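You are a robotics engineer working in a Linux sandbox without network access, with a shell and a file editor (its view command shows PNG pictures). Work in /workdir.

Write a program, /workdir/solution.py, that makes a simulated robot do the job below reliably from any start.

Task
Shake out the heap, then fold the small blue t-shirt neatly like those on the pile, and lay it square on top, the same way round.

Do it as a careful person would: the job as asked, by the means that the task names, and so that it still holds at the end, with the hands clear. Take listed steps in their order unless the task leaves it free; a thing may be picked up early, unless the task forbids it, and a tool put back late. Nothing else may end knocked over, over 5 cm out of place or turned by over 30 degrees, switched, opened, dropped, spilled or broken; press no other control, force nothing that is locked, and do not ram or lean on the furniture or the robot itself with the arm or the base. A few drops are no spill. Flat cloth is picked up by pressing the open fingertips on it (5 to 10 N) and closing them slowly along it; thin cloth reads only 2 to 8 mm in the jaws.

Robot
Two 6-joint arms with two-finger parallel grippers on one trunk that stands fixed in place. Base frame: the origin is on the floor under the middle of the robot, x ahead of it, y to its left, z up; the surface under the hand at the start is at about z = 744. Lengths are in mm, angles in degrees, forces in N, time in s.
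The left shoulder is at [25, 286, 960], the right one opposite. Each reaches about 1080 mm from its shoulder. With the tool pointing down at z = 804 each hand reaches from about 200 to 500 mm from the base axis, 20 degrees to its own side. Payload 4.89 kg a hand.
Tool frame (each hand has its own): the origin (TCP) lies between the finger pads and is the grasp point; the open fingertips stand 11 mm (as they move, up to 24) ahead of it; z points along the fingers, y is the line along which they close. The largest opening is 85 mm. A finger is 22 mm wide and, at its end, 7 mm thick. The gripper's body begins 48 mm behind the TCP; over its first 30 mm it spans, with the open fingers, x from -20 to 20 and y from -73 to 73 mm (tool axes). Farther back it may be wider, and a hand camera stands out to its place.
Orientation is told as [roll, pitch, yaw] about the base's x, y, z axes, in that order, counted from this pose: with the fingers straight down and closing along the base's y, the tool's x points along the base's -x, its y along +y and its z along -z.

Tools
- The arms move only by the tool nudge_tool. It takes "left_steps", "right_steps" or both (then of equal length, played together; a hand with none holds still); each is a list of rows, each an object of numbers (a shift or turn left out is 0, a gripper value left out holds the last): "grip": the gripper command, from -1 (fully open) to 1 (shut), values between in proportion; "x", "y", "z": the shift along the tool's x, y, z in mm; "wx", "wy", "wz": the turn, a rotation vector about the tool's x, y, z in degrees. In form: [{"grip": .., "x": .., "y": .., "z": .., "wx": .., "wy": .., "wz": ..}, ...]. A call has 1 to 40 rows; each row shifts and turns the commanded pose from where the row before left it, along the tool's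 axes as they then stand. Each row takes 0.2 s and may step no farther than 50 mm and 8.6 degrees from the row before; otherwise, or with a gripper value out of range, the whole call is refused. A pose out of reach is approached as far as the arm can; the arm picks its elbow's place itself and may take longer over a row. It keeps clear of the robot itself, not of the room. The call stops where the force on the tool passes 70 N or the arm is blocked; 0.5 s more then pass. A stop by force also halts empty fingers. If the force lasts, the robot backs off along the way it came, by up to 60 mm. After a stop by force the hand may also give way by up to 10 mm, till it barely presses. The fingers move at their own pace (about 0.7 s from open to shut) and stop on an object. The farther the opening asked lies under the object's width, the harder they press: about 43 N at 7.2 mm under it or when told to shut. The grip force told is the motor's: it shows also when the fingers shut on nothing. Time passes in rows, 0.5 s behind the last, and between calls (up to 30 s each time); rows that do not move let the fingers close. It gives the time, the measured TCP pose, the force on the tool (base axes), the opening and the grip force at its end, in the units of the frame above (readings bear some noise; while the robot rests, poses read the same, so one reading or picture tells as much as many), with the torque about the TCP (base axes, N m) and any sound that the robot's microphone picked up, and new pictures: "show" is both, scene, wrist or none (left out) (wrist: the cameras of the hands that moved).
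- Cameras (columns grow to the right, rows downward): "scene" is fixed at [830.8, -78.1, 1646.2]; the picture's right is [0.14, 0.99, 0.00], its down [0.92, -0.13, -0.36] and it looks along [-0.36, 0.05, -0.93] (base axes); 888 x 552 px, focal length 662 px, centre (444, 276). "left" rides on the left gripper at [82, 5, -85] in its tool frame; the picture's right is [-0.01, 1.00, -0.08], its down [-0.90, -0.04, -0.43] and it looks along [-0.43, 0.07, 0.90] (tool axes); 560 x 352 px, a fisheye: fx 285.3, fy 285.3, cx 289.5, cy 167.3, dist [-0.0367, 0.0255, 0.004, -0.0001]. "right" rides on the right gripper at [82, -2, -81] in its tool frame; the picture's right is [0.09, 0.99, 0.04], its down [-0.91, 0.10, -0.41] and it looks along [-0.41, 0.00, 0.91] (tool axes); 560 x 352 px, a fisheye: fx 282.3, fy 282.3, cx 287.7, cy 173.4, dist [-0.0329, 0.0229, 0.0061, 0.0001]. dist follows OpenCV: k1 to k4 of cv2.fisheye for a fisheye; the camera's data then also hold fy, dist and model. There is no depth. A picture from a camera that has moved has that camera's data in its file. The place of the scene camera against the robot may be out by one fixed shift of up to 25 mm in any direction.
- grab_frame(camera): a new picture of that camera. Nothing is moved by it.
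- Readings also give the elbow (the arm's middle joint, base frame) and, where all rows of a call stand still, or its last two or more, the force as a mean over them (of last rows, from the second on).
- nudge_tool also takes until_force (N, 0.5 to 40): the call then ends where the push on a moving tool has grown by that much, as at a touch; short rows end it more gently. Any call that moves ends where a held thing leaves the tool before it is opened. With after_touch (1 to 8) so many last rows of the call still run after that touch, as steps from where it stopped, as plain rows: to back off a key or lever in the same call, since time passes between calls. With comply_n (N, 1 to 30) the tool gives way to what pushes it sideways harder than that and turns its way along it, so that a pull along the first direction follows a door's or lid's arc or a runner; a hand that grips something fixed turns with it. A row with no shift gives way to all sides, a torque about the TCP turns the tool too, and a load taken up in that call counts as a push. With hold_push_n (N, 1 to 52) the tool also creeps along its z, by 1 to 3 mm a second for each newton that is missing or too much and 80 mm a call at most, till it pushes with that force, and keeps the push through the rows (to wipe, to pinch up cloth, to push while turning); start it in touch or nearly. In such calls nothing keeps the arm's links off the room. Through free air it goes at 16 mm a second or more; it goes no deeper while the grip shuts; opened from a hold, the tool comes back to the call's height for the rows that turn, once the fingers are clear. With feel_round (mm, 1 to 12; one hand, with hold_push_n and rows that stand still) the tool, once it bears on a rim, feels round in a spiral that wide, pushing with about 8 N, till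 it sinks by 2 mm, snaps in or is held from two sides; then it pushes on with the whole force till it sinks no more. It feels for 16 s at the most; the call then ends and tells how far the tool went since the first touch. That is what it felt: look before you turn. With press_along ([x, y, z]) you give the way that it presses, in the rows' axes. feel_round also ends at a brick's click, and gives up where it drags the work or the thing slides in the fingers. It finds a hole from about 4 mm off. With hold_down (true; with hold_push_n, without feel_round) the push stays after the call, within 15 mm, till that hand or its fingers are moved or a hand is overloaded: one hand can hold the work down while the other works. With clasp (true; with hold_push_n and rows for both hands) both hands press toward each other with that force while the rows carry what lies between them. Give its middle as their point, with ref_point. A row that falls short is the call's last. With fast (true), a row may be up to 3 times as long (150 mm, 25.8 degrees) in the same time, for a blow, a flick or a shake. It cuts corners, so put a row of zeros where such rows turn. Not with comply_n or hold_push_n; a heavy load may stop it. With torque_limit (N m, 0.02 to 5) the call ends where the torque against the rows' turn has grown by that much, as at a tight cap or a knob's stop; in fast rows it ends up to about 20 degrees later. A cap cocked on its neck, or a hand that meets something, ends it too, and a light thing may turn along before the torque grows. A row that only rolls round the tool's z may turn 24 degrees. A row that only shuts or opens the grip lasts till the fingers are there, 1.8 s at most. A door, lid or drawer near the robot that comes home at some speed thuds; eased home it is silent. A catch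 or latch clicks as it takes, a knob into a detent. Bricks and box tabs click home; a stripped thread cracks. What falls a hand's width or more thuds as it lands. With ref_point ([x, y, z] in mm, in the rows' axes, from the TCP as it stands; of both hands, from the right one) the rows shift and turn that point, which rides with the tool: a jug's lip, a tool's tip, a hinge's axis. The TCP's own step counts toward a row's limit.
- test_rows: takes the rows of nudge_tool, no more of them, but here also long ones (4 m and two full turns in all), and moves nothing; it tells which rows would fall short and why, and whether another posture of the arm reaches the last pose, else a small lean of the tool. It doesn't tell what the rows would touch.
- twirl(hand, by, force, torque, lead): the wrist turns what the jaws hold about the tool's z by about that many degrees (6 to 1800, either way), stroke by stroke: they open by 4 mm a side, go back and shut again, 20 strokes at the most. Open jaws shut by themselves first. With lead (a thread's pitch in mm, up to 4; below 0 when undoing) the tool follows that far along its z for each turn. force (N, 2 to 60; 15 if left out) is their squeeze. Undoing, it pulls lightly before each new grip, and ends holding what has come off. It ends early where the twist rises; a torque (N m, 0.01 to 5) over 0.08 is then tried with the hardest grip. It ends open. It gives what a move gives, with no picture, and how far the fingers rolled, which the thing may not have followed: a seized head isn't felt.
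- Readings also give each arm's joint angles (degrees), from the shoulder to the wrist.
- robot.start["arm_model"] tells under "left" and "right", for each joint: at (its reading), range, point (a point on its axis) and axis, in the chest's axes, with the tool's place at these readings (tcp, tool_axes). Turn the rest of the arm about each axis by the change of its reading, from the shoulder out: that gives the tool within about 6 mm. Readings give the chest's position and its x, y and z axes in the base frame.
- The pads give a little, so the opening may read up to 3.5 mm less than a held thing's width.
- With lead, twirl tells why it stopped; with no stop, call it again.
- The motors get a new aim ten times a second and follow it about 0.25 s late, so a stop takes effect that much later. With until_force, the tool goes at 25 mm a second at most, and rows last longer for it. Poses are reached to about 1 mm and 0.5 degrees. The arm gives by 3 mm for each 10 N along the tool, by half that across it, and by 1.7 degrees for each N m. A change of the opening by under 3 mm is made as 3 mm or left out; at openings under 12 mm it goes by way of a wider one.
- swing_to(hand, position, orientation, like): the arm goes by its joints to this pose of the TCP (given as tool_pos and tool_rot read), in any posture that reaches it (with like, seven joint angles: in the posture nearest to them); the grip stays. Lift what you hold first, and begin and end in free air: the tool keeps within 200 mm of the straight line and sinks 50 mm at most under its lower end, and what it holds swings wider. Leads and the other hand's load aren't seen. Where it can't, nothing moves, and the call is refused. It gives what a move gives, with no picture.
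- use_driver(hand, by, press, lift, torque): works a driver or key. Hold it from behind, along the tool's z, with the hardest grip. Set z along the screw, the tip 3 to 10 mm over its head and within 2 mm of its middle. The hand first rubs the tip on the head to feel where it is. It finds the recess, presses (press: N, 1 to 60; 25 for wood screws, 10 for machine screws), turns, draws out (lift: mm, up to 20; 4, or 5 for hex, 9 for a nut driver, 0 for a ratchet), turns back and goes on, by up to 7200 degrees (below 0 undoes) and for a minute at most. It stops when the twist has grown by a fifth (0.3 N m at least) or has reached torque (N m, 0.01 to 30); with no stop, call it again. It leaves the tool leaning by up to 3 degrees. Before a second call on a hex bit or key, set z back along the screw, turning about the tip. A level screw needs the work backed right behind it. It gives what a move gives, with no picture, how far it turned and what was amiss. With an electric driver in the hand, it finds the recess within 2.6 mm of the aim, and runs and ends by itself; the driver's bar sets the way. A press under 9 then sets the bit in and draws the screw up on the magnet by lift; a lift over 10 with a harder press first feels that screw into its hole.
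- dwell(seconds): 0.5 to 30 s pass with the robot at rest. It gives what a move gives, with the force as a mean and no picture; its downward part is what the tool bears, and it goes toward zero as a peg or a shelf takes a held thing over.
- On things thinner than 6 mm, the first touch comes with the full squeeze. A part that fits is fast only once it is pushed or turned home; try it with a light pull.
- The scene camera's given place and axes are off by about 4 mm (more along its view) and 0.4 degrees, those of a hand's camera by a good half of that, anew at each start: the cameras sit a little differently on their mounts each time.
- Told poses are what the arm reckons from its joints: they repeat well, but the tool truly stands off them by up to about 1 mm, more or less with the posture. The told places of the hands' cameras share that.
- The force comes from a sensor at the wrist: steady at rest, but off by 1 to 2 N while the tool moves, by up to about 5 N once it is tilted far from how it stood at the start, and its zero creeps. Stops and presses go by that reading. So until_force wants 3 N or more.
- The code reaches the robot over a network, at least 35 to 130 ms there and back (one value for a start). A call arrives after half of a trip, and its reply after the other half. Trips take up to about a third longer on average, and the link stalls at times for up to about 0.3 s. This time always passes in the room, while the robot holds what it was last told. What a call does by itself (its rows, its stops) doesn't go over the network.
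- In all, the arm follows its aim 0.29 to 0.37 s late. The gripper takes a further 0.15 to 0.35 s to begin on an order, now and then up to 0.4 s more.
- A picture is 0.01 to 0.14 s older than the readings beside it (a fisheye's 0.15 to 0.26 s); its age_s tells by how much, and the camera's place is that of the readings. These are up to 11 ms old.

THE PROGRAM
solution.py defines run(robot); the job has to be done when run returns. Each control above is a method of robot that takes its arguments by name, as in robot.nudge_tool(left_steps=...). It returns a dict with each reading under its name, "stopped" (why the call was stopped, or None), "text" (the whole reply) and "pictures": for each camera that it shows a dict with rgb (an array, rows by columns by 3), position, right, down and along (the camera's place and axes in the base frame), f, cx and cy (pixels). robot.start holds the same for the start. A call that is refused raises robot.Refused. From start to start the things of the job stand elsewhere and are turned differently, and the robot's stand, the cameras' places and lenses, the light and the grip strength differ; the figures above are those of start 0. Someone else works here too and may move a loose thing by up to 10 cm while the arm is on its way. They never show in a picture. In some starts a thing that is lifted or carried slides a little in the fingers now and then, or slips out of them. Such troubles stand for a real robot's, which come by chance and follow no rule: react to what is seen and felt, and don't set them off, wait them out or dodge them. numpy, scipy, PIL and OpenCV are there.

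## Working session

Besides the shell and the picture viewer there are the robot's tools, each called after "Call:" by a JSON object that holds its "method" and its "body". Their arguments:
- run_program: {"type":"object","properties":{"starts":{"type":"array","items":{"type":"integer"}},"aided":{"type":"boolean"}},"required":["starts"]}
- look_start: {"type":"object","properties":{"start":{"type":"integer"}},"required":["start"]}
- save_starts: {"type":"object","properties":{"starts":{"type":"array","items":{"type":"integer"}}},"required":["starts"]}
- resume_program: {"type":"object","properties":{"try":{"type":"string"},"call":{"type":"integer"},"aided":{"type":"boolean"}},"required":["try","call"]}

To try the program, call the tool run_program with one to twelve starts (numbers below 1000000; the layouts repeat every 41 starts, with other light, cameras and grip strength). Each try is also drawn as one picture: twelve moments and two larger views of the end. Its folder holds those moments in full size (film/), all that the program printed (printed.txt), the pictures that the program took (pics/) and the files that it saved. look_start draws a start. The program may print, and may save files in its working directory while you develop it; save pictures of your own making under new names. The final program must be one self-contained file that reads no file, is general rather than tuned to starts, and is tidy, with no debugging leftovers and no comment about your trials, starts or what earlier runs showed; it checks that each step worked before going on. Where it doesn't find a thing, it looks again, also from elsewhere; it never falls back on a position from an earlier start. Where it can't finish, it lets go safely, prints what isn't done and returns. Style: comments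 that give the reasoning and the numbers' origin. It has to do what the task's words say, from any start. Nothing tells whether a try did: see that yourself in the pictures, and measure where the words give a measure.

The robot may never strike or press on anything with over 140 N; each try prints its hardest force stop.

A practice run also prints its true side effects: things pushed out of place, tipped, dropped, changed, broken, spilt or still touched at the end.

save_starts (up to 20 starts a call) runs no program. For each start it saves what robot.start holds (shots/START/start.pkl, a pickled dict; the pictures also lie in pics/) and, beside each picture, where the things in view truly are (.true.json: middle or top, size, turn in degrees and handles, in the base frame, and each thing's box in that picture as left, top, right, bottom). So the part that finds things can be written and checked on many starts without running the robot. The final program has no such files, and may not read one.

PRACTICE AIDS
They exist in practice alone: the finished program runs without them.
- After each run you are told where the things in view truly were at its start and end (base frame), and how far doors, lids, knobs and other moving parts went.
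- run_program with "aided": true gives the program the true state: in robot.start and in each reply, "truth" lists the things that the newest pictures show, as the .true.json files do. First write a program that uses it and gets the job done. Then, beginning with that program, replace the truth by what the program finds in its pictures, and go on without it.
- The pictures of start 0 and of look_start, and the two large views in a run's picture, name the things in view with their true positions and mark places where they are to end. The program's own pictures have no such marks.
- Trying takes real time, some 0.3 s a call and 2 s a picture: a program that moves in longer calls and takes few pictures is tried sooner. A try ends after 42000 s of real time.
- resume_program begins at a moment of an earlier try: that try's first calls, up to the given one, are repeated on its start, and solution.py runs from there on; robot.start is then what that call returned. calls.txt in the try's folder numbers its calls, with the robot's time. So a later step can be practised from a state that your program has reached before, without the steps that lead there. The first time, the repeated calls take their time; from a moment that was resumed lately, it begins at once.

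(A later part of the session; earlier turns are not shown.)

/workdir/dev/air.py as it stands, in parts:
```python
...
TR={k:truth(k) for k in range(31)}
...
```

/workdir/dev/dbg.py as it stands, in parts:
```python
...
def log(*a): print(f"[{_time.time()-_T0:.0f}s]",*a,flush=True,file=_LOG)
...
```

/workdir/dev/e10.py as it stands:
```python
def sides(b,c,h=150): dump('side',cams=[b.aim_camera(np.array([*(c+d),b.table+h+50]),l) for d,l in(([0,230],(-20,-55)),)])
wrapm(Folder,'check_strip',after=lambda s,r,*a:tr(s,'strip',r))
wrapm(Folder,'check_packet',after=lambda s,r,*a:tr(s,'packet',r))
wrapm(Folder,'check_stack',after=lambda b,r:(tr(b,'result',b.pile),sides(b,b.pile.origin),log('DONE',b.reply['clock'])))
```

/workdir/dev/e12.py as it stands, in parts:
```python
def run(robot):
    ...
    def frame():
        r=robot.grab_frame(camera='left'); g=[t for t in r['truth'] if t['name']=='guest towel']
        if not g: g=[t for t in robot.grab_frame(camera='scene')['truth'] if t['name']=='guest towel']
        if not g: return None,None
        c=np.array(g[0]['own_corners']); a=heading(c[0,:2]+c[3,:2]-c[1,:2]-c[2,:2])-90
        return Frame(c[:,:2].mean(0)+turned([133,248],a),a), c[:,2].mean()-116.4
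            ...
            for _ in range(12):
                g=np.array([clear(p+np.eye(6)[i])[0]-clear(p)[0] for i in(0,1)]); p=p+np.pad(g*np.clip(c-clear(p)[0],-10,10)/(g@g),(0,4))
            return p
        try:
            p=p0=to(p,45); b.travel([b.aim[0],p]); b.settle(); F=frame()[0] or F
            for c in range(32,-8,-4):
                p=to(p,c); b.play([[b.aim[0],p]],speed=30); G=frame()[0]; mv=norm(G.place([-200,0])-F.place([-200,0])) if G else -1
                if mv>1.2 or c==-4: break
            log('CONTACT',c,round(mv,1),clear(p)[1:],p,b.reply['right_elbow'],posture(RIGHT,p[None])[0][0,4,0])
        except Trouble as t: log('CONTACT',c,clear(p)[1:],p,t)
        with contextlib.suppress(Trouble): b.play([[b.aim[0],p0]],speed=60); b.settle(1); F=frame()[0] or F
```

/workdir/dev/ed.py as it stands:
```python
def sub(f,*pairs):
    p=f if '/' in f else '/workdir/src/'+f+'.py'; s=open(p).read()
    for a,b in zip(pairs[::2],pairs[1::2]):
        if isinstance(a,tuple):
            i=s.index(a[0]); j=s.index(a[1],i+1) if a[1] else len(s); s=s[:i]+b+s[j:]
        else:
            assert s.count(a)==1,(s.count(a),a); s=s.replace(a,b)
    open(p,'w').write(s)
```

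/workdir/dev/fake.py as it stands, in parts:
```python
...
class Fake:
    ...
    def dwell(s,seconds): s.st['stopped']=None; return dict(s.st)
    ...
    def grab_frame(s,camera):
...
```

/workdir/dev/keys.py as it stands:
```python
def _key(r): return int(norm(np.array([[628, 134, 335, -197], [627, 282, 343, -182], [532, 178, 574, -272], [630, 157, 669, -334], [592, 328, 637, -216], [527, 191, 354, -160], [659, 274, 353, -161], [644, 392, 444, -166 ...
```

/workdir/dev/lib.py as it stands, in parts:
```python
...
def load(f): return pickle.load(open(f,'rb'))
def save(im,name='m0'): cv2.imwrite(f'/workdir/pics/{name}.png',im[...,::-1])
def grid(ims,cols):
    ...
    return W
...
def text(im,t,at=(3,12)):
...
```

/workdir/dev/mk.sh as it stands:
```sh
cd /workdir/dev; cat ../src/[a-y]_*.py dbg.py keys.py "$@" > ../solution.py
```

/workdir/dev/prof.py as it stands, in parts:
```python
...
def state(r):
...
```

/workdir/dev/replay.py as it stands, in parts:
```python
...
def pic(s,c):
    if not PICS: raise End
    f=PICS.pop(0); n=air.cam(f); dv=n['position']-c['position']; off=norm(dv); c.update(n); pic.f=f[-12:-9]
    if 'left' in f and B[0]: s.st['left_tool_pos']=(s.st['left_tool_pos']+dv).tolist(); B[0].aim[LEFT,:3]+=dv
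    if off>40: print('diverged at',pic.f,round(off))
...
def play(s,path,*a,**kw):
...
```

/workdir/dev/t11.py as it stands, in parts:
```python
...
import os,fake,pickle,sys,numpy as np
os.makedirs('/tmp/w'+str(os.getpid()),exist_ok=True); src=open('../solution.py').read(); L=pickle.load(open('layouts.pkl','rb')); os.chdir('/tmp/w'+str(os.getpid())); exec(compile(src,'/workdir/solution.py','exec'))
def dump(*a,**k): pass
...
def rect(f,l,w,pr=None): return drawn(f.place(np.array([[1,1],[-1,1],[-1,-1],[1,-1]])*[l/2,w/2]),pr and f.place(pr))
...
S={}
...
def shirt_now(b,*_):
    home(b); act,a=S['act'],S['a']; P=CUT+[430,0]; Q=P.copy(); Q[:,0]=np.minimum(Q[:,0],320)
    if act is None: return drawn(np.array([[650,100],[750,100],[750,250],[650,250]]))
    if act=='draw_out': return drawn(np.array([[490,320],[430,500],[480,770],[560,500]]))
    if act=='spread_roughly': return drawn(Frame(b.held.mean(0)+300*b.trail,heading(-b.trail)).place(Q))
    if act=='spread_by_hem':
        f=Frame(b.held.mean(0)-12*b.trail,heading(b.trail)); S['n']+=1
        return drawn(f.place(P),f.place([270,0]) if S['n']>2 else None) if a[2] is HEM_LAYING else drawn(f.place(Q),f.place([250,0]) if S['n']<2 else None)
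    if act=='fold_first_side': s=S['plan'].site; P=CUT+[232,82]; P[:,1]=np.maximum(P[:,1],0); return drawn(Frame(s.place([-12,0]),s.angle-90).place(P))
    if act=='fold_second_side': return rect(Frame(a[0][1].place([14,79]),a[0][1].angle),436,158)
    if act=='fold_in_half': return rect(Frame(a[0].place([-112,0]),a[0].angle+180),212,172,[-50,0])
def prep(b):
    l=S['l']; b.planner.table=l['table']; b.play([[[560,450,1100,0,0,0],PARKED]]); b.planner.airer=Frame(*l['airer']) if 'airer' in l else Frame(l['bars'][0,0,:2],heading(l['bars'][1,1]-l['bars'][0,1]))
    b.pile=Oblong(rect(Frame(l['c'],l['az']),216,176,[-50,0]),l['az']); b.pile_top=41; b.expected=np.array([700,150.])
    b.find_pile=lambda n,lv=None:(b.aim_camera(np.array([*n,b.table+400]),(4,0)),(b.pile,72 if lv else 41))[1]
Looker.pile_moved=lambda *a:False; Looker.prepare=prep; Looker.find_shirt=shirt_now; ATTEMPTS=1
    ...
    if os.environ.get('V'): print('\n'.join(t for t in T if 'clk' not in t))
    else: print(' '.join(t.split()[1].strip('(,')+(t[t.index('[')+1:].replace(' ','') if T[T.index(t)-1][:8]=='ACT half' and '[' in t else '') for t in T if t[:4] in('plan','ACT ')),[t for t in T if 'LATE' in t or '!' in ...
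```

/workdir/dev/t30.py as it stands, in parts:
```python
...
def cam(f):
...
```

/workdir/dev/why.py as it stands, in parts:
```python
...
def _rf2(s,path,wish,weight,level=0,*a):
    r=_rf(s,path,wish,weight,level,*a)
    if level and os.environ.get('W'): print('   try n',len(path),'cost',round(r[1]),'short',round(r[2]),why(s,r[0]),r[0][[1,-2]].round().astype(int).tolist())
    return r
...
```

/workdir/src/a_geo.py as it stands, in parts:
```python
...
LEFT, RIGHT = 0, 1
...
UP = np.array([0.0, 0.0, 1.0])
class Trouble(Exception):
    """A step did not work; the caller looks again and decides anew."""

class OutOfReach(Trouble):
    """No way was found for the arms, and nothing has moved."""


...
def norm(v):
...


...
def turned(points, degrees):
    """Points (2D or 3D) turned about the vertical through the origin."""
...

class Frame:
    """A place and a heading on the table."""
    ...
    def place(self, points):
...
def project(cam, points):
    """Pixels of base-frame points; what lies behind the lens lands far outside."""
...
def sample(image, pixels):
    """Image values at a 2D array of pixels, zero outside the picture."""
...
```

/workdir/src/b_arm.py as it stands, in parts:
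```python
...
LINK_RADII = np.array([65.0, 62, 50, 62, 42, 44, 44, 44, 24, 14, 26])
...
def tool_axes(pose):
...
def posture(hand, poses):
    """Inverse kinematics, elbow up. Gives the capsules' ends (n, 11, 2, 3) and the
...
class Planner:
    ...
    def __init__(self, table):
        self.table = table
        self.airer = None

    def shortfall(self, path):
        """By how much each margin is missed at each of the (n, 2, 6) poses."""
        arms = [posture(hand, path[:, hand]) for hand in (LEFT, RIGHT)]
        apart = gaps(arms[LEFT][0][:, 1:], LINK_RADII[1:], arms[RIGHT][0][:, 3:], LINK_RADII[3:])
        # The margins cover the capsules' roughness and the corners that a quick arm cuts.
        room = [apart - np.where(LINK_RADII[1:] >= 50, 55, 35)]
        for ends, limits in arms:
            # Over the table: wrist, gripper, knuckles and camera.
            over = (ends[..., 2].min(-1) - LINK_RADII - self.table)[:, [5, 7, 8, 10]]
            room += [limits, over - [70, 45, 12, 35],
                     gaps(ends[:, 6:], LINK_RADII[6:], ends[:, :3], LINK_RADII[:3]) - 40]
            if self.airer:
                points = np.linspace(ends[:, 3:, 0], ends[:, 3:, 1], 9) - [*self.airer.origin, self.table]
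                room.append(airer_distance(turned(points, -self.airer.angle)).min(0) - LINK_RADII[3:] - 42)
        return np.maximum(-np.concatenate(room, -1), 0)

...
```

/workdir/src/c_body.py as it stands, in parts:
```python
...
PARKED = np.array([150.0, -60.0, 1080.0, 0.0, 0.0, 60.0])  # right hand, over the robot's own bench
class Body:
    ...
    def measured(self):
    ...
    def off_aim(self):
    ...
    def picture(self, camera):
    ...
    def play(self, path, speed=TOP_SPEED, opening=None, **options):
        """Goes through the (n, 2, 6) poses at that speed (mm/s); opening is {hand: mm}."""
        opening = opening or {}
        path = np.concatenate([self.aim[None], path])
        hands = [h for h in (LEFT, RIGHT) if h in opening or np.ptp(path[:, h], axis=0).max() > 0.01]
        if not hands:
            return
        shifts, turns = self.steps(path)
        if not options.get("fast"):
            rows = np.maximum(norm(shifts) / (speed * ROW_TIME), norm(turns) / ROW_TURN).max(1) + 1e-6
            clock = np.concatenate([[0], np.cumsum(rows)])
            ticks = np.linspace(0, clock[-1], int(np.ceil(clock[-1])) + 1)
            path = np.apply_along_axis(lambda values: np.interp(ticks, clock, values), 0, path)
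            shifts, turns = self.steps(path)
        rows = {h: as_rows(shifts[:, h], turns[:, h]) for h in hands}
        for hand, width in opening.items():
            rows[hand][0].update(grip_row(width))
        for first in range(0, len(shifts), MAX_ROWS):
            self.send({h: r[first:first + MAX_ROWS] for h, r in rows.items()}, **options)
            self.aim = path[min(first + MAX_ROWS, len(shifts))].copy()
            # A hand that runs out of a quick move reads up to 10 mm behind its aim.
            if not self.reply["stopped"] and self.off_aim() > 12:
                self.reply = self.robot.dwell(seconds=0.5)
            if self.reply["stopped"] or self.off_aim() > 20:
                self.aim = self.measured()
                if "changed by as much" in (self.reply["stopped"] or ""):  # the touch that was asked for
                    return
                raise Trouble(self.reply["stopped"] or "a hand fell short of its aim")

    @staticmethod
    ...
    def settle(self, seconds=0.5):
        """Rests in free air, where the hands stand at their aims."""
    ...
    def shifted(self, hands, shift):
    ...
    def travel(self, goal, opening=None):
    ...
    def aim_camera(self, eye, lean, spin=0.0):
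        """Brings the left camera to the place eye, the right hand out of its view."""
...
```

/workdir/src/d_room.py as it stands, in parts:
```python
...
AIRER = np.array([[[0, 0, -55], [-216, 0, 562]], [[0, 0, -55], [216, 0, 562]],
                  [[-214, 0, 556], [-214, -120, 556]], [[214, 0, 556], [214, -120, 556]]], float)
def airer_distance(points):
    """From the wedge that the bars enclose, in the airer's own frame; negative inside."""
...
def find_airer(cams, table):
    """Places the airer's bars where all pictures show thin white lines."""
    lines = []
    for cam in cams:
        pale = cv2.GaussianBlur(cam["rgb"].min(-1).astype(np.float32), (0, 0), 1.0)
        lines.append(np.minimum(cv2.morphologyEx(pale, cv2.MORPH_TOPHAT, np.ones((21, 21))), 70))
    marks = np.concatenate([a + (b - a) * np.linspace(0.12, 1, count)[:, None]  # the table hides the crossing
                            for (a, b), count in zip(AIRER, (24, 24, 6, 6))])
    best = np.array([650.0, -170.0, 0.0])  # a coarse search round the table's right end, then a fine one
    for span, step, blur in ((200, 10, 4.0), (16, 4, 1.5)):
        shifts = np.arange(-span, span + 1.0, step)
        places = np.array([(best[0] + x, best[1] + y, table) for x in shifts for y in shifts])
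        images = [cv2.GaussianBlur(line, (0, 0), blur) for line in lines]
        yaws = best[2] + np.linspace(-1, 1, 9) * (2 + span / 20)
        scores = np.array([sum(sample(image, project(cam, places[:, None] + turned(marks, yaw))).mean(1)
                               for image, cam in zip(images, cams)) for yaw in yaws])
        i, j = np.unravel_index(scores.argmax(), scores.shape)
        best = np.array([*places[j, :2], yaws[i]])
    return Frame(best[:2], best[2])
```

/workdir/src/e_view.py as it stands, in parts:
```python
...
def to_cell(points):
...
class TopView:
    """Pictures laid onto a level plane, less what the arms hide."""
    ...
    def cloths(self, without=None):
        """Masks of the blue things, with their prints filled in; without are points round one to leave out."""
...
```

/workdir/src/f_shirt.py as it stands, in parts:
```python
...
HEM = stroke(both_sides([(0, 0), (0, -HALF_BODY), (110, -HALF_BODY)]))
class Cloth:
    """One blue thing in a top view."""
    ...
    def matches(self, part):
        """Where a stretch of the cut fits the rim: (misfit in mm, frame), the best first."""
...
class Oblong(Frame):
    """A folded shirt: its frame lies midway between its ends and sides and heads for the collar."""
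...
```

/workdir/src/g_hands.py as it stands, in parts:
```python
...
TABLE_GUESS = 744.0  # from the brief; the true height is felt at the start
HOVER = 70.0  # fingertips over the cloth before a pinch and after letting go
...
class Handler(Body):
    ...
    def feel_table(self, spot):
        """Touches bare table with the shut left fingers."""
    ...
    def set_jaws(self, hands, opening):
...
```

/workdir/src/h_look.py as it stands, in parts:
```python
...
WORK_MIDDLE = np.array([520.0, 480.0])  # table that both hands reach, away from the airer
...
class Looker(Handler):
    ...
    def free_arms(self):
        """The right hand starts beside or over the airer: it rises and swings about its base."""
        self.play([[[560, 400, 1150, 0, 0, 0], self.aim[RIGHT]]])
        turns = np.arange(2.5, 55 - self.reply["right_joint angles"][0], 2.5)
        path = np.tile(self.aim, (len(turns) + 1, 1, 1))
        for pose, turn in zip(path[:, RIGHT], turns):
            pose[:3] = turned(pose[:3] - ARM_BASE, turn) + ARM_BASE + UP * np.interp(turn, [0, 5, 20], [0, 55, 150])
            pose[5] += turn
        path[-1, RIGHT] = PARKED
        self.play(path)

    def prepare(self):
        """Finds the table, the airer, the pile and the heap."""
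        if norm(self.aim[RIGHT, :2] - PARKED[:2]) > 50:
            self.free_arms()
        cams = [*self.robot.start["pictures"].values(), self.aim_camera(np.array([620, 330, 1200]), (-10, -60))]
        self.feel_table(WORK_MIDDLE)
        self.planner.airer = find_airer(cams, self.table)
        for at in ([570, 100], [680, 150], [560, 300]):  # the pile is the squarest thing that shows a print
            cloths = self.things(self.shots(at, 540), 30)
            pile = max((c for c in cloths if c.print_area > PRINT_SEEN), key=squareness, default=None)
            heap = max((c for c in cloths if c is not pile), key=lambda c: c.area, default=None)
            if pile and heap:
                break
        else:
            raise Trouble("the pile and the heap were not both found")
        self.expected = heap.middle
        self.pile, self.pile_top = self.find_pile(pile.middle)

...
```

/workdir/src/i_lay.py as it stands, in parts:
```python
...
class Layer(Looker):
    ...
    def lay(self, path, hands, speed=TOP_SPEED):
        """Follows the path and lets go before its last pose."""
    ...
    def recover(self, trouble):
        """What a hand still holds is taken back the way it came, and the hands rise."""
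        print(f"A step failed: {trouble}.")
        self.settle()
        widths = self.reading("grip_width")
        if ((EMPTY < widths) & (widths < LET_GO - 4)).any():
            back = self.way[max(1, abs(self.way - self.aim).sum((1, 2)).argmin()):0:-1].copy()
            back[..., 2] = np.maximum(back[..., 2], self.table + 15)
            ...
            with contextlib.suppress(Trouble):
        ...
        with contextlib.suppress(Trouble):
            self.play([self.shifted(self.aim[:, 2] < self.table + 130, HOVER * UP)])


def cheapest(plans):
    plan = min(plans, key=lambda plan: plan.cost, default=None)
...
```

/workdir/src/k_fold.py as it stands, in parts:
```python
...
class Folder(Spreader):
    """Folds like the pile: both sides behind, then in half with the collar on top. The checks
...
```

View /workdir/pics/m0.png

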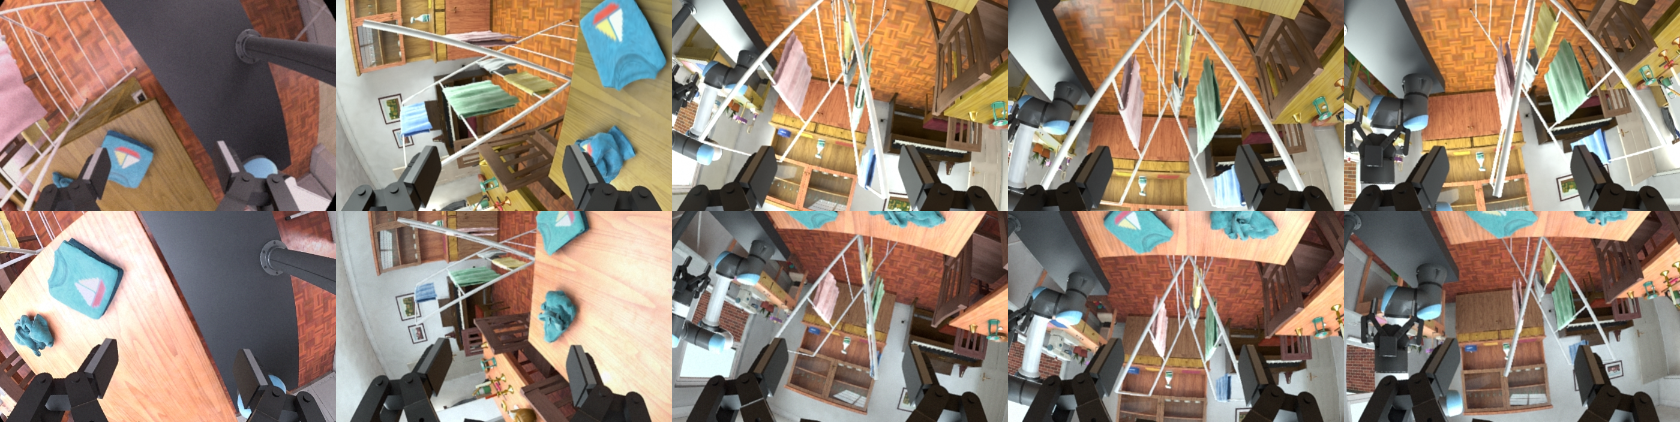

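```bash
cd /workdir/dev; cat > e13.py <<'E'
def run(robot):
    b=Folder(robot,737); F=Frame([612,-77],-5.6); T=737
    print(robot.start['text'][:200].replace('\n',' '), b.aim.round().tolist(), b.reply['right_joint angles'], b.reply['right_force'], b.reply['right_elbow'])
    p=b.aim[1]; e=posture(RIGHT,p[None])[0][0]; d=airer_distance(turned(np.linspace(e[:,0],e[:,1],101)-[*F.origin,T],-F.angle))-LINK_RADII; print(d.min(0),d.argmin(0),posture(RIGHT,p[None])[1])
    b.picture('scene'); b.picture('right'); b.set_jaws([LEFT],85); b.play([b.shifted([LEFT],[60,120,100])])
    for eye,lean in(([640,600,1250],(-15,-55)),([250,560,1200],(10,-60))):
        q=np.array([0,0,0,*lean,-90.]); q[:3]=eye-tool_axes(q)@[80,0,-107]
        with contextlib.suppress(Trouble): b.play([[q,b.aim[1]]]); b.settle()
        print([t['own_corners'][0] for t in robot.grab_frame(camera='left')['truth'] if t['name']=='guest towel'])
E
sh mk.sh e13.py
```

```text
(no output)
```

Call:
{"method": "resume_program", "body": {"try": "016_start21", "call": 194, "aided": true}}

```text
start 21: the program ran to its end; ended at 353 s after 10 calls; force stops 0; side effects: airer is still touched; child tee is still touched; picture: runs/019_start21/film.png
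truly, at the start (base frame, mm): small blue t-shirt middle [787.0, 131.0, 765.0], its own corners (two of the hem, then the upper outer ends) [[836.0, 89.0, 758.0], [860.0, 142.0, 737.0], [730.0, 234.0, 739.0], [865.0, 108.0, 737.0]], the middle of its top edge [773.0, 126.0, 739.0], 20% lying open; guest towel middle [456.0, -314.0, 955.0], its own corners [[459.0, -166.0, 847.0], [431.0, -452.0, 852.0], [453.0, -451.0, 853.0], [480.0, -174.0, 858.0]], 7% lying open; hand towel middle [710.0, -384.0, 935.0], its own corners [[723.0, -244.0, 807.0], [688.0, -521.0, 813.0], [699.0, -515.0, 814.0], [729.0, -249.0, 818.0]], 6% lying open; wash cloth middle [644.0, -233.0, 767.0], its own corners [[651.0, -136.0, 704.0], [616.0, -323.0, 710.0], [654.0, -324.0, 714.0], [660.0, -136.0, 720.0]], 12% lying open; folded small t-shirt middle [449.0, 136.0, 766.0]; folded small t-shirt middle [447.0, 128.0, 746.0]
truly, at the end (base frame, mm): small blue t-shirt middle [389.0, 232.0, 883.0], its own corners (two of the hem, then the upper outer ends) [[488.0, 146.0, 779.0], [551.0, 249.0, 738.0], [314.0, 236.0, 752.0], [305.0, 204.0, 955.0]], the middle of its top edge [284.0, 266.0, 1006.0], 21% lying open; folded small t-shirt middle [445.0, 138.0, 766.0]; folded small t-shirt middle [446.0, 129.0, 746.0]
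clock: 340.3 left_tool_pos: [704.0, 205.2, 1094.8] left_tool_rot: [13.3, -21.4, -7.7] left_force: [-1.2, -1.0, 1.8] left_torque: [0.09, 0.01, -0.01] left_grip_width: 3.6 left_grip_force: 24.3 left_joi [[713.0, 210.0, 1073.0, 23.0, 11.0, -5.0], [322.0, 244.0, 1082.0, 7.0, 15.0, 151.0]] [56.8, 19.1, 0.0, 78.6, 114.4, 87.7, -93.8] [-0.7, -0.5, -0.2] [130.1, -299.9, 1362.0]
[330.1 333.1 273.2 149.1  34.   33.9 163.9 201.2 262.3 297.6 211.7] [100   0 100 100  88   0   0   0 100   0 100] [[173.7 417.3 407.5 169.3 145.7  62.7  74.2  59.1]]
[]
[]
```

```bash
cd /workdir/dev; python3 - <<'E'
from air import *
f,t=TR[21]; ims=[]; P=sorted(glob.glob('/workdir/runs/019_start21/pics/*.png')); print([p.split('/')[-1] for p in P])
e=posture(RIGHT,np.array([[322.0, 244.0, 1082.0, 7.0, 15.0, 151.0]]))[0][0]
for p in P[-4:]:
    c=cam(p); im=c['rgb'].copy()
    for a,b in AIRER:
        for u in project(c,turned(np.linspace(a,b,20),f.angle)+[*f.origin,t]): cv2.circle(im,tuple(map(int,u)),1,(0,255,0),-1)
    for a,b in e[2:7]:
        for u in project(c,np.linspace(a,b,12)): cv2.circle(im,tuple(map(int,u)),1,(255,0,0),-1)
    ims.append(cv2.resize(im,(784,493)))
save(grid(ims,2))
E
```

```text
['231_scene.png', '232_right.png', '237_left.png', '240_left.png']
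```

View /workdir/pics/m0.png

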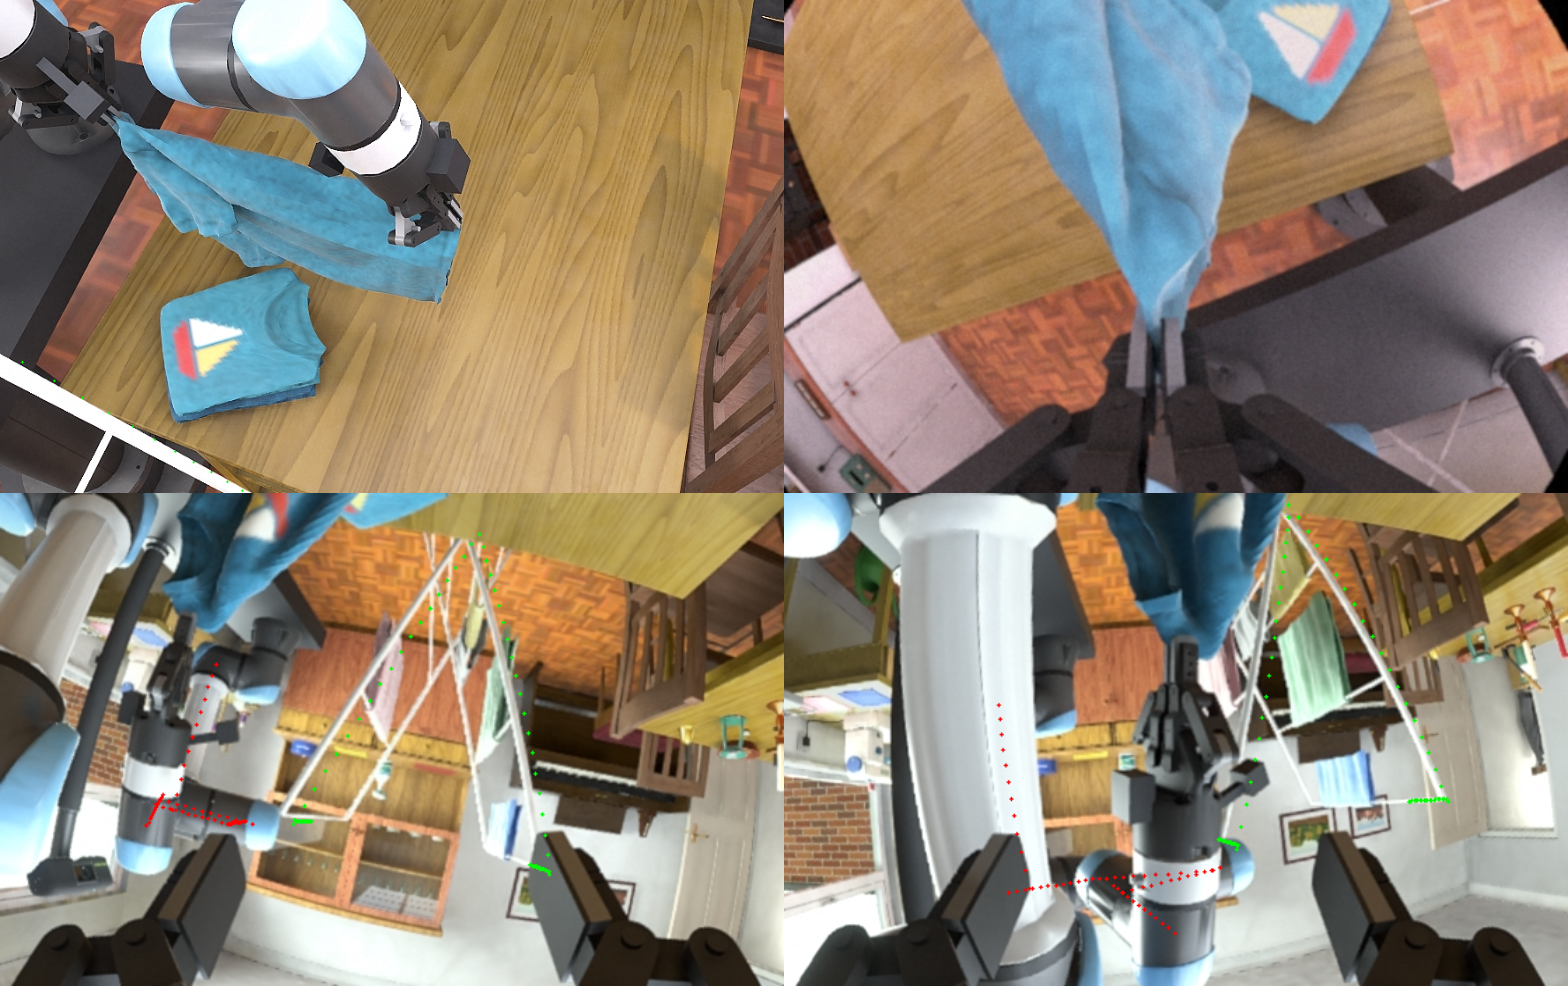

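```bash
cd /workdir/dev; export OMP_NUM_THREADS=1; nproc; for k in $(seq 20 30); do X="
def lf(s):
    pickle.dump(dict(table=s.table,airer=vars(s.planner.airer),pile=vars(s.pile),top=s.pile_top,shift=None),open(d+'/state.pkl','wb')); print(k,s.pile.origin,round(s.pile.angle),round(s.pile.length),round(s.pile.width),round(s.pile_top),end='; '); raise End
Folder.lay_flat=lf" C=-999 python3 replay.py 016_start$k & done; wait; cat > /tmp/ed4.py <<'E'
from ed import sub
sub('b_arm','''        self.airer = None
''','''        self.airer = None
        # The light airer is shifted by a graze. Its berth covers the bars' thickness and the arm's
        # flare (20 mm), the error of its place (10 mm), and the slack that plans may use.
        self.berth = 55.0
''','''                room.append(airer_distance(turned(points, -self.airer.angle)).min(0) - LINK_RADII[3:] - 42)''',
'''                room.append(airer_distance(turned(points, -self.airer.angle)).min(0) - LINK_RADII[3:] - self.berth)''',
'ends[:, 3:, 1], 9)','ends[:, 3:, 1], 11)')
sub('d_room','((200, 10, 4.0), (16, 4, 1.5))','((260, 10, 4.0), (15, 3, 1.5))','[650.0, -170.0, 0.0]','[650.0, -200.0, 0.0]')
sub('h_look',('        cams = [*self.robot.start','        for at in ([570'),'''        self.feel_table(WORK_MIDDLE)
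        self.survey_airer()
''','''    def prepare(self):
''','''    def survey_airer(self):
        """Views from three places well apart fix its distance too."""
        cams = [self.aim_camera(np.array([x, 280, 1250]), (lean, -45), -90) for x, lean in ((400, 10), (760, -15))]
        self.planner.airer = find_airer(cams + [self.picture("right")], self.table)

    def prepare(self):
''')
sub('a_geo','''class OutOfReach(Trouble):''','''class Blocked(Trouble):
    """An arm has met something."""


class OutOfReach(Trouble):''')
sub('c_body','''            if self.reply["stopped"] or self.off_aim() > 20:
                self.aim = self.measured()
                if "changed by as much" in (self.reply["stopped"] or ""):  # the touch that was asked for
                    return
                raise Trouble(self.reply["stopped"] or "a hand fell short of its aim")
''','''            if self.reply["stopped"] or self.off_aim() > 20:
                self.aim, why = self.measured(), self.reply["stopped"] or "a hand fell short of its aim"
                if "changed by as much" in why:  # the touch that was asked for
                    return
                raise (Blocked if "blocked" in why else Trouble)(why)
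''')
sub('i_lay','''            self.play([self.shifted(self.aim[:, 2] < self.table + 130, HOVER * UP)])
''','''            self.play([self.shifted(self.aim[:, 2] < self.table + 130, HOVER * UP)])
            if isinstance(trouble, Blocked):  # the airer is all that stands near the arms
                self.survey_airer()
''')
sub('./t11.py',"L=pickle.load(open('layouts.pkl','rb'))","import air,glob; L={air.lay(r):pickle.load(open(r+'/state.pkl','rb')) for r in air.RUNS}",
("    l=S['l']; b.planner.table","    b.find_pile=lambda"),"""    l=S['l']; b.planner.table=l['table']; b.play([[[560,450,1100,0,0,0],PARKED]]); b.planner.airer=Frame(air.TR[k][0].origin+SH,air.TR[k][0].angle)
    b.pile=Oblong.__new__(Oblong); vars(b.pile).update(l['pile']); b.pile=Oblong(rect(Frame(b.pile.origin+SH,b.pile.angle),216,176,[-50,0]),b.pile.angle); b.pile_top=41; b.expected=np.array([700,150.])
""","S={}","S={}; SH=np.array(eval(os.environ.get('SH','0,0')))",
"[[650,100],[750,100],[750,250],[650,250]]","[[700,100],[800,100],[800,250],[700,250]]",
"+(t[t.index('[')+1:].replace(' ','') if T[T.index(t)-1][:8]=='ACT half' and '[' in t else '')","")
E
PYTHONPATH=. python3 /tmp/ed4.py; sh mk.sh e10.py; cat > dry.sh <<'E'
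export OMP_NUM_THREADS=1; echo "$@" | tr ' ' '\n' | xargs -P 8 -I{} sh -c 'python3 t11.py {} 2>&1 | paste -s -d" " | sed "s/The shirt lies folded on the pile./ok/; s/A step failed: //g" | cut -c1-330' | sort -k2 -n
E
echo; time sh dry.sh 21 30 8 7 26 2 0 9
```

```text
1
28 [463. -11.] -35 218 178 34; 25 [442.  37.] 49 218 179 35; 26 [ 416. -165.] -55 219 178 36; 20 [470. -52.] 34 219 181 33; 24 [410. -18.] 15 219 179 35; 22 [443.  12.] 10 218 178 37; 27 [439. -86.] 9 214 178 46; 23 [379. -62.] 9 219 179 36; 29 [420.   1.] 10 219 179 33; 21 [446. 135.] 31 220 179 36; 30 [385. 102.] 20 214 176 40; 
--- 0 ok draw 2 rough 15 swap 30 hem 71 swap 47 hem 194 first 63 second None 77 half 271 carry 75 72 []
--- 2 ok draw 2 rough 8 swap 30 hem 70 swap 64 hem 74 first 51 second None 54 half 218 carry 136 151 []
--- 7 ok draw 2 rough 8 swap 34 hem 48 swap 20 hem 49 first 118 second 102 half 334 carry 78 86 []
--- 8 the shirt is out of the two hands' reach. ok draw 2 rough 20 swap 25 hem 118 swap None None None None None None draw 1 rough 20 swap 25 hem 123 first 144 second 112 half 409 carry 108 113 []
--- 9 ok draw 2 rough 14 swap 29 hem 91 swap 180 hem 91 first 117 second 101 half 417 carry 81 70 []
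--- 21 ok draw 2 rough None 465 133 swap 92 hem 396 258 swap 980 983 956 1032 996 1104 hem 726 622 721 869 750 740 first 390 360 None None None None second 328 half 533 carry 1539 1013 []
--- 26 ok draw 2 rough 3 swap 7 hem 9 swap 9 hem 9 first 51 second 31 half 98 carry 71 71 []
--- 30 the shirt is out of the two hands' reach. ok draw 2 rough None 296 swap 196 hem 290 swap 1002 996 1009 1011 990 1016 hem None None None None None None draw 4 rough None 296 swap 196 hem 622 862 675 773 726 759 first 203 second 158 half None None 951 carry 671 1046 []
real	2m52.786s
user	5m16.071s
sys	0m2.376s
```

```bash
cd /workdir/dev; cat > e12.py <<'E'
def run(robot):
    b=Folder(robot,TABLE_GUESS); b.free_arms(); b.feel_table(WORK_MIDDLE); b.survey_airer(); log('FIT',vars(b.planner.airer),b.table)
    first=b.planner.airer.origin[0]>600; F=Frame([612,-77],-5.6) if first else Frame([587,-87],-1.6); T=b.table; b.planner.berth=42
    b.aim_camera(np.array([860,250,1280]),(-5,-50),-90)
    def snap():
        c=b.picture('left'); u=project(c,[*F.place([190,0]),T+490]).astype(int); return cv2.GaussianBlur(c['rgb'].mean(-1).astype(np.float32),(0,0),1),c
    def moved(a,z):
        # offset of the far pole, across itself, in mm
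        out=[]
        for im,c in(a,z):
            o=np.arange(-30,30.1,.25); P=np.array([[[*F.place([216*(h+55)/617+d,0]),T+h] for d in o] for h in range(380,540,8)]); out.append(np.gradient(sample(im,project(c,P)).mean(0)))
        return (np.correlate(out[1],out[0],'same').argmax()-len(o)//2)*.25
    def clear(p):
        e=posture(RIGHT,p[None])[0][0]; d=airer_distance(turned(np.linspace(e[:,0],e[:,1],101)-[*F.origin,T],-F.angle))-LINK_RADII; i,j=np.unravel_index(d.argmin(),d.shape); return d.min(),int(j),int(i)
    L=[[655,266,T+40,33,0,83],[290,278,1083,-22,-4,33],[526,278,862,12,-8,0],[320,200,1050,0,0,48],[322,244,1082,7,15,100],[302,122,1028,11,-1,48]]
    for p in L[::1 if first else -1]:
        p=np.array(p,float); M=[]
        def to(p,c):
            for _ in range(12):
                g=np.array([clear(p+np.eye(6)[i])[0]-clear(p)[0] for i in(0,1)]); p=p+np.pad(g*np.clip(c-clear(p)[0],-10,10)/(g@g),(0,4))
            return p
        try:
            p=p0=to(p,48); b.travel([b.aim[0],p]); b.settle(2); a=snap()
            for c in range(33,-8,-3):
                p=to(p,c); b.play([[b.aim[0],p]],speed=30); b.robot.dwell(seconds=.5); M.append(moved(a,snap()))
                if abs(M[-1])>1.2: break
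            log('CONTACT',c,np.array(M[-4:]),clear(p)[1:],p[:3])
        except Trouble as t: log('CONTACT',c,np.array(M[-4:]),clear(p)[1:],p[:3],str(t)[30:80])
        with contextlib.suppress(Trouble): b.play([[b.aim[0],p0]],speed=60); b.settle(1); log('   back',moved(a,snap()))
E
sh mk.sh e12.py
```

```text
(no output)
```

Call:
{"method": "run_program", "body": {"starts": [21,30], "aided": true}}

```text
start 21: the program ran to its end; ended at 107 s after 101 calls; force stops 0; side effects: none; picture: runs/020_start21/film.png
truly, at the start (base frame, mm): small blue t-shirt middle [787.0, 131.0, 765.0], its own corners (two of the hem, then the upper outer ends) [[836.0, 89.0, 758.0], [860.0, 142.0, 737.0], [730.0, 234.0, 739.0], [865.0, 108.0, 737.0]], the middle of its top edge [773.0, 126.0, 739.0], 20% lying open; guest towel middle [456.0, -314.0, 955.0], its own corners [[459.0, -166.0, 847.0], [431.0, -452.0, 852.0], [453.0, -451.0, 853.0], [480.0, -174.0, 858.0]], 7% lying open; hand towel middle [710.0, -384.0, 935.0], its own corners [[723.0, -244.0, 807.0], [688.0, -521.0, 813.0], [699.0, -515.0, 814.0], [729.0, -249.0, 818.0]], 6% lying open; wash cloth middle [644.0, -233.0, 767.0], its own corners [[651.0, -136.0, 704.0], [616.0, -323.0, 710.0], [654.0, -324.0, 714.0], [660.0, -136.0, 720.0]], 12% lying open; folded small t-shirt middle [449.0, 136.0, 766.0]; folded small t-shirt middle [447.0, 128.0, 746.0]
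truly, at the end (base frame, mm): small blue t-shirt middle [787.0, 131.0, 765.0], its own corners (two of the hem, then the upper outer ends) [[836.0, 89.0, 758.0], [860.0, 142.0, 737.0], [730.0, 234.0, 739.0], [865.0, 108.0, 737.0]], the middle of its top edge [773.0, 126.0, 739.0], 20% lying open; folded small t-shirt middle [449.0, 136.0, 766.0]; folded small t-shirt middle [447.0, 128.0, 746.0]

start 30: the program ran to its end; ended at 117 s after 111 calls; force stops 0; side effects: none; picture: runs/020_start30/film.png
truly, at the start (base frame, mm): small blue t-shirt middle [759.0, 170.0, 765.0], its own corners (two of the hem, then the upper outer ends) [[723.0, 141.0, 735.0], [772.0, 152.0, 771.0], [845.0, 100.0, 734.0], [661.0, 212.0, 734.0]], the middle of its top edge [830.0, 152.0, 739.0], 19% lying open; guest towel middle [448.0, -335.0, 952.0], its own corners [[441.0, -187.0, 845.0], [433.0, -474.0, 849.0], [454.0, -471.0, 850.0], [462.0, -193.0, 855.0]], 7% lying open; hand towel middle [706.0, -387.0, 932.0], its own corners [[709.0, -246.0, 805.0], [693.0, -525.0, 810.0], [704.0, -519.0, 811.0], [716.0, -251.0, 816.0]], 6% lying open; wash cloth middle [630.0, -241.0, 764.0], its own corners [[631.0, -144.0, 701.0], [608.0, -332.0, 707.0], [646.0, -332.0, 711.0], [639.0, -143.0, 717.0]], 12% lying open; face flannel middle [785.0, -476.0, 1226.0], its own corners [[787.0, -351.0, 1158.0], [764.0, -597.0, 1161.0], [791.0, -595.0, 1165.0], [798.0, -352.0, 1167.0]], 11% lying open; folded small t-shirt middle [388.0, 105.0, 763.0]; folded small t-shirt middle [385.0, 97.0, 743.0]
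truly, at the end (base frame, mm): small blue t-shirt middle [759.0, 170.0, 765.0], its own corners (two of the hem, then the upper outer ends) [[723.0, 141.0, 735.0], [772.0, 152.0, 771.0], [845.0, 100.0, 734.0], [661.0, 212.0, 734.0]], the middle of its top edge [830.0, 152.0, 739.0], 19% lying open; folded small t-shirt middle [388.0, 105.0, 763.0]; folded small t-shirt middle [385.0, 97.0, 743.0]
truly, parts that move: brown gift box right inner wall turns from 90 (shut) to 0 (open) degrees: 0 at the start, 0 to 0 on the way, 0 at the end
```

```bash
cd /workdir/dev; grep -hE "CONTACT|FIT|  back" ../runs/020_start{21,30}/log.txt | sed 's/^\[[0-9]*s\] //' | tr -s ' ' | paste -s -d' ' | sed 's/CONTACT/\n/g'
```

```text
FIT {'origin': array([603., -70.]), 'angle': np.float64(-4.4375)} 735.6001827700715 
 9 [0. 0. 0. 1.8] (4, 47) [670. 250.7 775.6]  back 2.0 
 9 [] (4, 45) [ 269.2 304.7 1083. ]  
 6 [0. 0. 0. 1.2] (4, 47) [552.8 245.8 862. ]  back 1.75 
 6 [] (4, 78) [ 292. 218.8 1050. ]  
 6 [] (4, 86) [ 304.8 254.9 1082. ]  
 6 [] (5, 0) [ 286.2 124.7 1028. ]  FIT {'origin': array([586., -87.]), 'angle': np.float64(-2.0625)} 733.7000365540812 
 6 [0. 0. 0. 1.2] (5, 0) [ 320.2 106. 1028. ]  back 0.0 
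 6 [] (4, 76) [ 294.1 261.7 1082. ]  
 6 [] (4, 67) [ 280.8 224.7 1050. ]  
 6 [] (4, 29) [501.2 311.8 862. ]  
 6 [] (4, 34) [ 271.6 312.4 1083. ]  
 -3 [0. 0. 0. 3.2] (4, 37) [671.3 247.2 773.7]  back 3.75
```

```bash
cd /workdir/dev; cat > /tmp/ed5.py <<'E'
from ed import sub
sub('b_arm',("        # The light airer is","    def shortfall"),"\n","- self.berth)","- self.BERTH)",
'''    FIXED = 1e3  # weight of a number that must stay as given
''','''    FIXED = 1e3  # weight of a number that must stay as given
    # A graze shifts the light airer. Its berth covers half a bar (8 mm), the error of its
    # place (6 mm), the slack that plans may use (22 mm at most) and cut corners.
    BERTH = 42.0
''')
E
PYTHONPATH=. python3 /tmp/ed5.py; sh mk.sh e10.py; time sh dry.sh 21 30 8 16 6; SH=-9,7 sh dry.sh 21
```

```text
--- 6 ok draw 2 rough 10 swap 44 hem 75 swap 85 hem 77 first 116 second 105 half 396 carry 116 73 []
--- 8 ok draw 2 rough 17 swap 25 hem 92 swap 188 hem 98 first 140 second 112 half 399 carry 98 113 []
--- 16 ok draw 2 rough 12 swap 25 hem 89 swap 94 hem 102 first 82 second 65 half 283 carry 217 144 []
--- 21 ok draw 2 rough 96 swap 195 hem 358 247 swap 961 950 943 995 965 1101 hem 429 325 468 491 428 485 first 390 337 None None None None second 328 half 462 carry None 510 []
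--- 30 ok draw 2 rough 99 swap 184 hem 324 260 swap 952 979 953 984 965 976 hem 467 454 597 522 781 595 first 204 second 158 half None None 966 carry 517 695 []
--- 21 the shirt is out of the two hands' reach. Not done: the shirt does not lie neatly folded on the pile. draw 2 rough 102 swap 195 hem 326 272 swap 973 953 1003 1025 997 1101 hem 469 449 548 561 549 676 first None None None None None None []
real	1m21.856s
user	2m40.923s
sys	0m1.021s
```

```bash
cd /workdir/dev; export OMP_NUM_THREADS=1; sed -i "s/^for n in('draw_out','spread_roughly'.*/for n in('draw_out','spread_roughly','spread_by_hem','fold_first_side','fold_second_side','fold_in_half','stack'): wrapm(Folder,n,before=lambda s,*a,n=n:(S.update(act=n,a=a),os.environ.get('W') and print(n)))/" t11.py; sed -i "s/r\[0\]\[\[1,-2\]\].round().astype(int).tolist())/*[' '.join(map(str,p[[0,1,3,4,5]].round().astype(int)))+' |' for p in r[0][[1,-2]].reshape(4,6)])/" why.py; W=1 SH=-9,7 python3 t11.py 21 | awk '/try/{c++; if(c>3 && !(f && c%5==0))next} !/try/{c=0} /first/{f=1} {print}' | tr -d "'(),"| cut -c4-200
```

```text
 21
w_out
try n 26 cost 0 short 0 [] 715 115 0 0 -45 | 150 -60 0 0 60 | 490 760 0 0 -45 | 150 -60 0 0 60 |
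ead_roughly
try n 19 cost 97 short 0 [] 481 748 -8 0 2 | 490 342 -1 0 178 | 650 762 -7 2 1 | 650 318 22 -8 177 |
try n 19 cost 99 short 1 [] 481 748 -2 0 2 | 490 342 -2 0 -2 | 650 762 -2 7 1 | 650 318 22 -8 -3 |
ead_by_hem
try n 20 cost 68 short 0 [] 360 685 0 4 90 | 361 395 -10 15 125 | 654 320 1 31 0 | 366 320 1 39 35 |
try n 20 cost 93 short 2 [] 360 685 -5 8 -55 | 361 395 -1 29 90 | 654 320 1 32 -145 | 366 320 1 39 0 |
ead_by_hem
try n 23 cost 323 short 2 [] 656 319 0 0 0 | 364 319 -1 0 0 | 779 555 -27 16 70 | 681 285 28 -14 70 |
try n 23 cost 272 short 1 [] 656 319 -2 0 0 | 364 319 2 1 35 | 779 555 -27 15 70 | 681 285 28 -14 105 |
try n 22 cost 269 short 2 [] 656 319 2 0 0 | 364 319 -2 0 0 | 755 602 -26 9 80 | 705 318 33 -5 79 |
ead_by_hem
try n 21 cost 158 short 1 [] 756 603 1 3 80 | 705 316 33 -5 170 | 654 320 3 32 0 | 366 320 4 33 90 |
try n 21 cost 190 short 4 [Rover_cam 1 4 Rfar 1 4 Rairer_fore 1 4] 756 603 0 2 80 | 705 316 30 -5 -10 | 654 320 2 31 0 | 366 320 4 41 -90 |
try n 21 cost 138 short 1 [] 756 603 0 2 80 | 705 316 33 -5 170 | 612 295 7 30 -10 | 328 345 6 33 80 |
ead_by_hem
try n 22 cost 350 short 3 [Rairer_fore 1 3] 326 345 -12 0 -10 | 613 294 13 -13 135 | 779 555 -26 13 -110 | 681 285 28 -14 35 |
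try n 22 cost 338 short 3 [Rairer_fore 1 3] 326 345 -12 0 170 | 613 294 13 -13 135 | 779 555 -26 14 70 | 681 285 28 -14 35 |
try n 22 cost 323 short 3 [Rairer_fore 1 3] 326 345 -12 0 -10 | 613 294 13 -13 135 | 755 602 -28 8 -100 | 705 318 33 -5 44 |
d_first_side
try n 19 cost 787 short 21 [Rfar 18 21] 715 373 5 -1 -10 | 337 437 -8 1 -10 | 750 475 -5 -26 -20 | 390 605 13 46 -20 |
try n 19 cost 789 short 21 [Rfar 18 21] 715 373 6 -1 -10 | 337 437 -8 1 170 | 750 475 -5 -26 -20 | 390 605 13 46 160 |
try n 19 cost 781 short 21 [Rfar 18 21] 715 373 3 -1 170 | 337 437 -8 1 170 | 750 475 -7 -27 160 | 390 605 13 46 159 |
try n 19 cost 792 short 21 [Rfar 18 21] 715 373 7 -1 -10 | 337 437 -7 5 -35 | 750 475 -5 -26 -20 | 390 605 14 46 -45 |
try n 19 cost 3498 short 48 [Rfar 18 48 Rover_w1 17 6] 715 373 3 0 -10 | 337 437 -5 4 -35 | 776 424 -16 -26 -30 | 444 616 15 47 -59 |
try n 18 cost 1063 short 26 [Rfar 17 26] 715 373 6 -1 -10 | 337 437 -7 5 145 | 759 547 1 -26 -10 | 381 613 13 47 145 |
try n 19 cost 7442 short 66 [Rfar 18 66 apart_Lelbow 18 10 Rover_w1 17 9] 715 373 1 0 -10 | 337 437 -8 5 -35 | 817 357 -26 -8 -40 | 523 603 18 47 -71 |
try n 18 cost 5734 short 60 [Rfar 17 60 Rover_w1 16 7] 715 373 1 0 -10 | 337 437 -6 5 -35 | 810 495 -11 -21 -20 | 450 625 15 48 -45 |
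try n 18 cost 8543 short 71 [Rfar 17 71 Rover_w1 16 10] 715 373 3 0 -10 | 337 437 -5 4 -35 | 836 424 -21 -7 -30 | 504 616 18 47 -63 |
tep failed: the shirt is out of the two hands reach.
 done: the shirt does not lie neatly folded on the pile.
w 2 rough 102 swap 195 hem 326 272 swap 973 953 1003 1025 997 1101 hem 469 449 548 561 549 676 first None None None None None None []
```

```bash
cd /workdir/dev; export OMP_NUM_THREADS=1; cat > seq.py <<'E'
"""seq.py RUN:first:count ..: the looks of a clean run"""
from air import *
ims=[]; W=int(os.environ.get('S',150))
for a in sys.argv[1:]:
    r,i0,n=a.split(':'); P=sorted(glob.glob(f'/workdir/runs/{r}/pics/*_left.png'),key=lambda p:int(p.split('/')[-1].split('_')[0]))[2:]; T=TR[lay(r)][1]; J=[json.load(open(p[:-4]+'.json')) for p in P]
    pairs=[i for i in range(len(P)-1) if norm(np.subtract(J[i]['position'],J[i+1]['position']))<25 and J[i]['along'][0]<J[i+1]['along'][0]-.2]
    for j,i in list(enumerate(pairs))[int(i0):int(i0)+int(n)]:
        sh=[]
        for p,lean in zip(P[i:i+2],(-24,4)):
            c=cam(p); q=np.array([0,0,0,lean,0,0.]); q[:3]=c['position']-tool_axes(q)@[80,0,-107]; sh.append((c,np.array([q,PARKED])))
        v=TopView(sh,T+4); M=v.cloths(); e=sh[0][0]['position'][:2]; t=f'{r[9:]}:{j}'
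        if M:
            C=Cloth(v,min(M,key=lambda m:norm(v.points[m].mean(0)-e))); e=C.middle; t+=' %.1f'%C.matches(HEM)[0][0]
        a,b=to_cell(e).astype(int); im=np.pad(v.rgb,((170,170),(170,170),(0,0)))[a+15:a+325,b+15:b+325]
        ims.append(text(cv2.resize(im,(W,W),interpolation=cv2.INTER_AREA),t))
save(grid(ims,int(os.environ.get('N',11))))
E
python3 seq.py 016_start29:4:22 016_start27:4:22 016_start20:4:22
```

```text
(no output)
```

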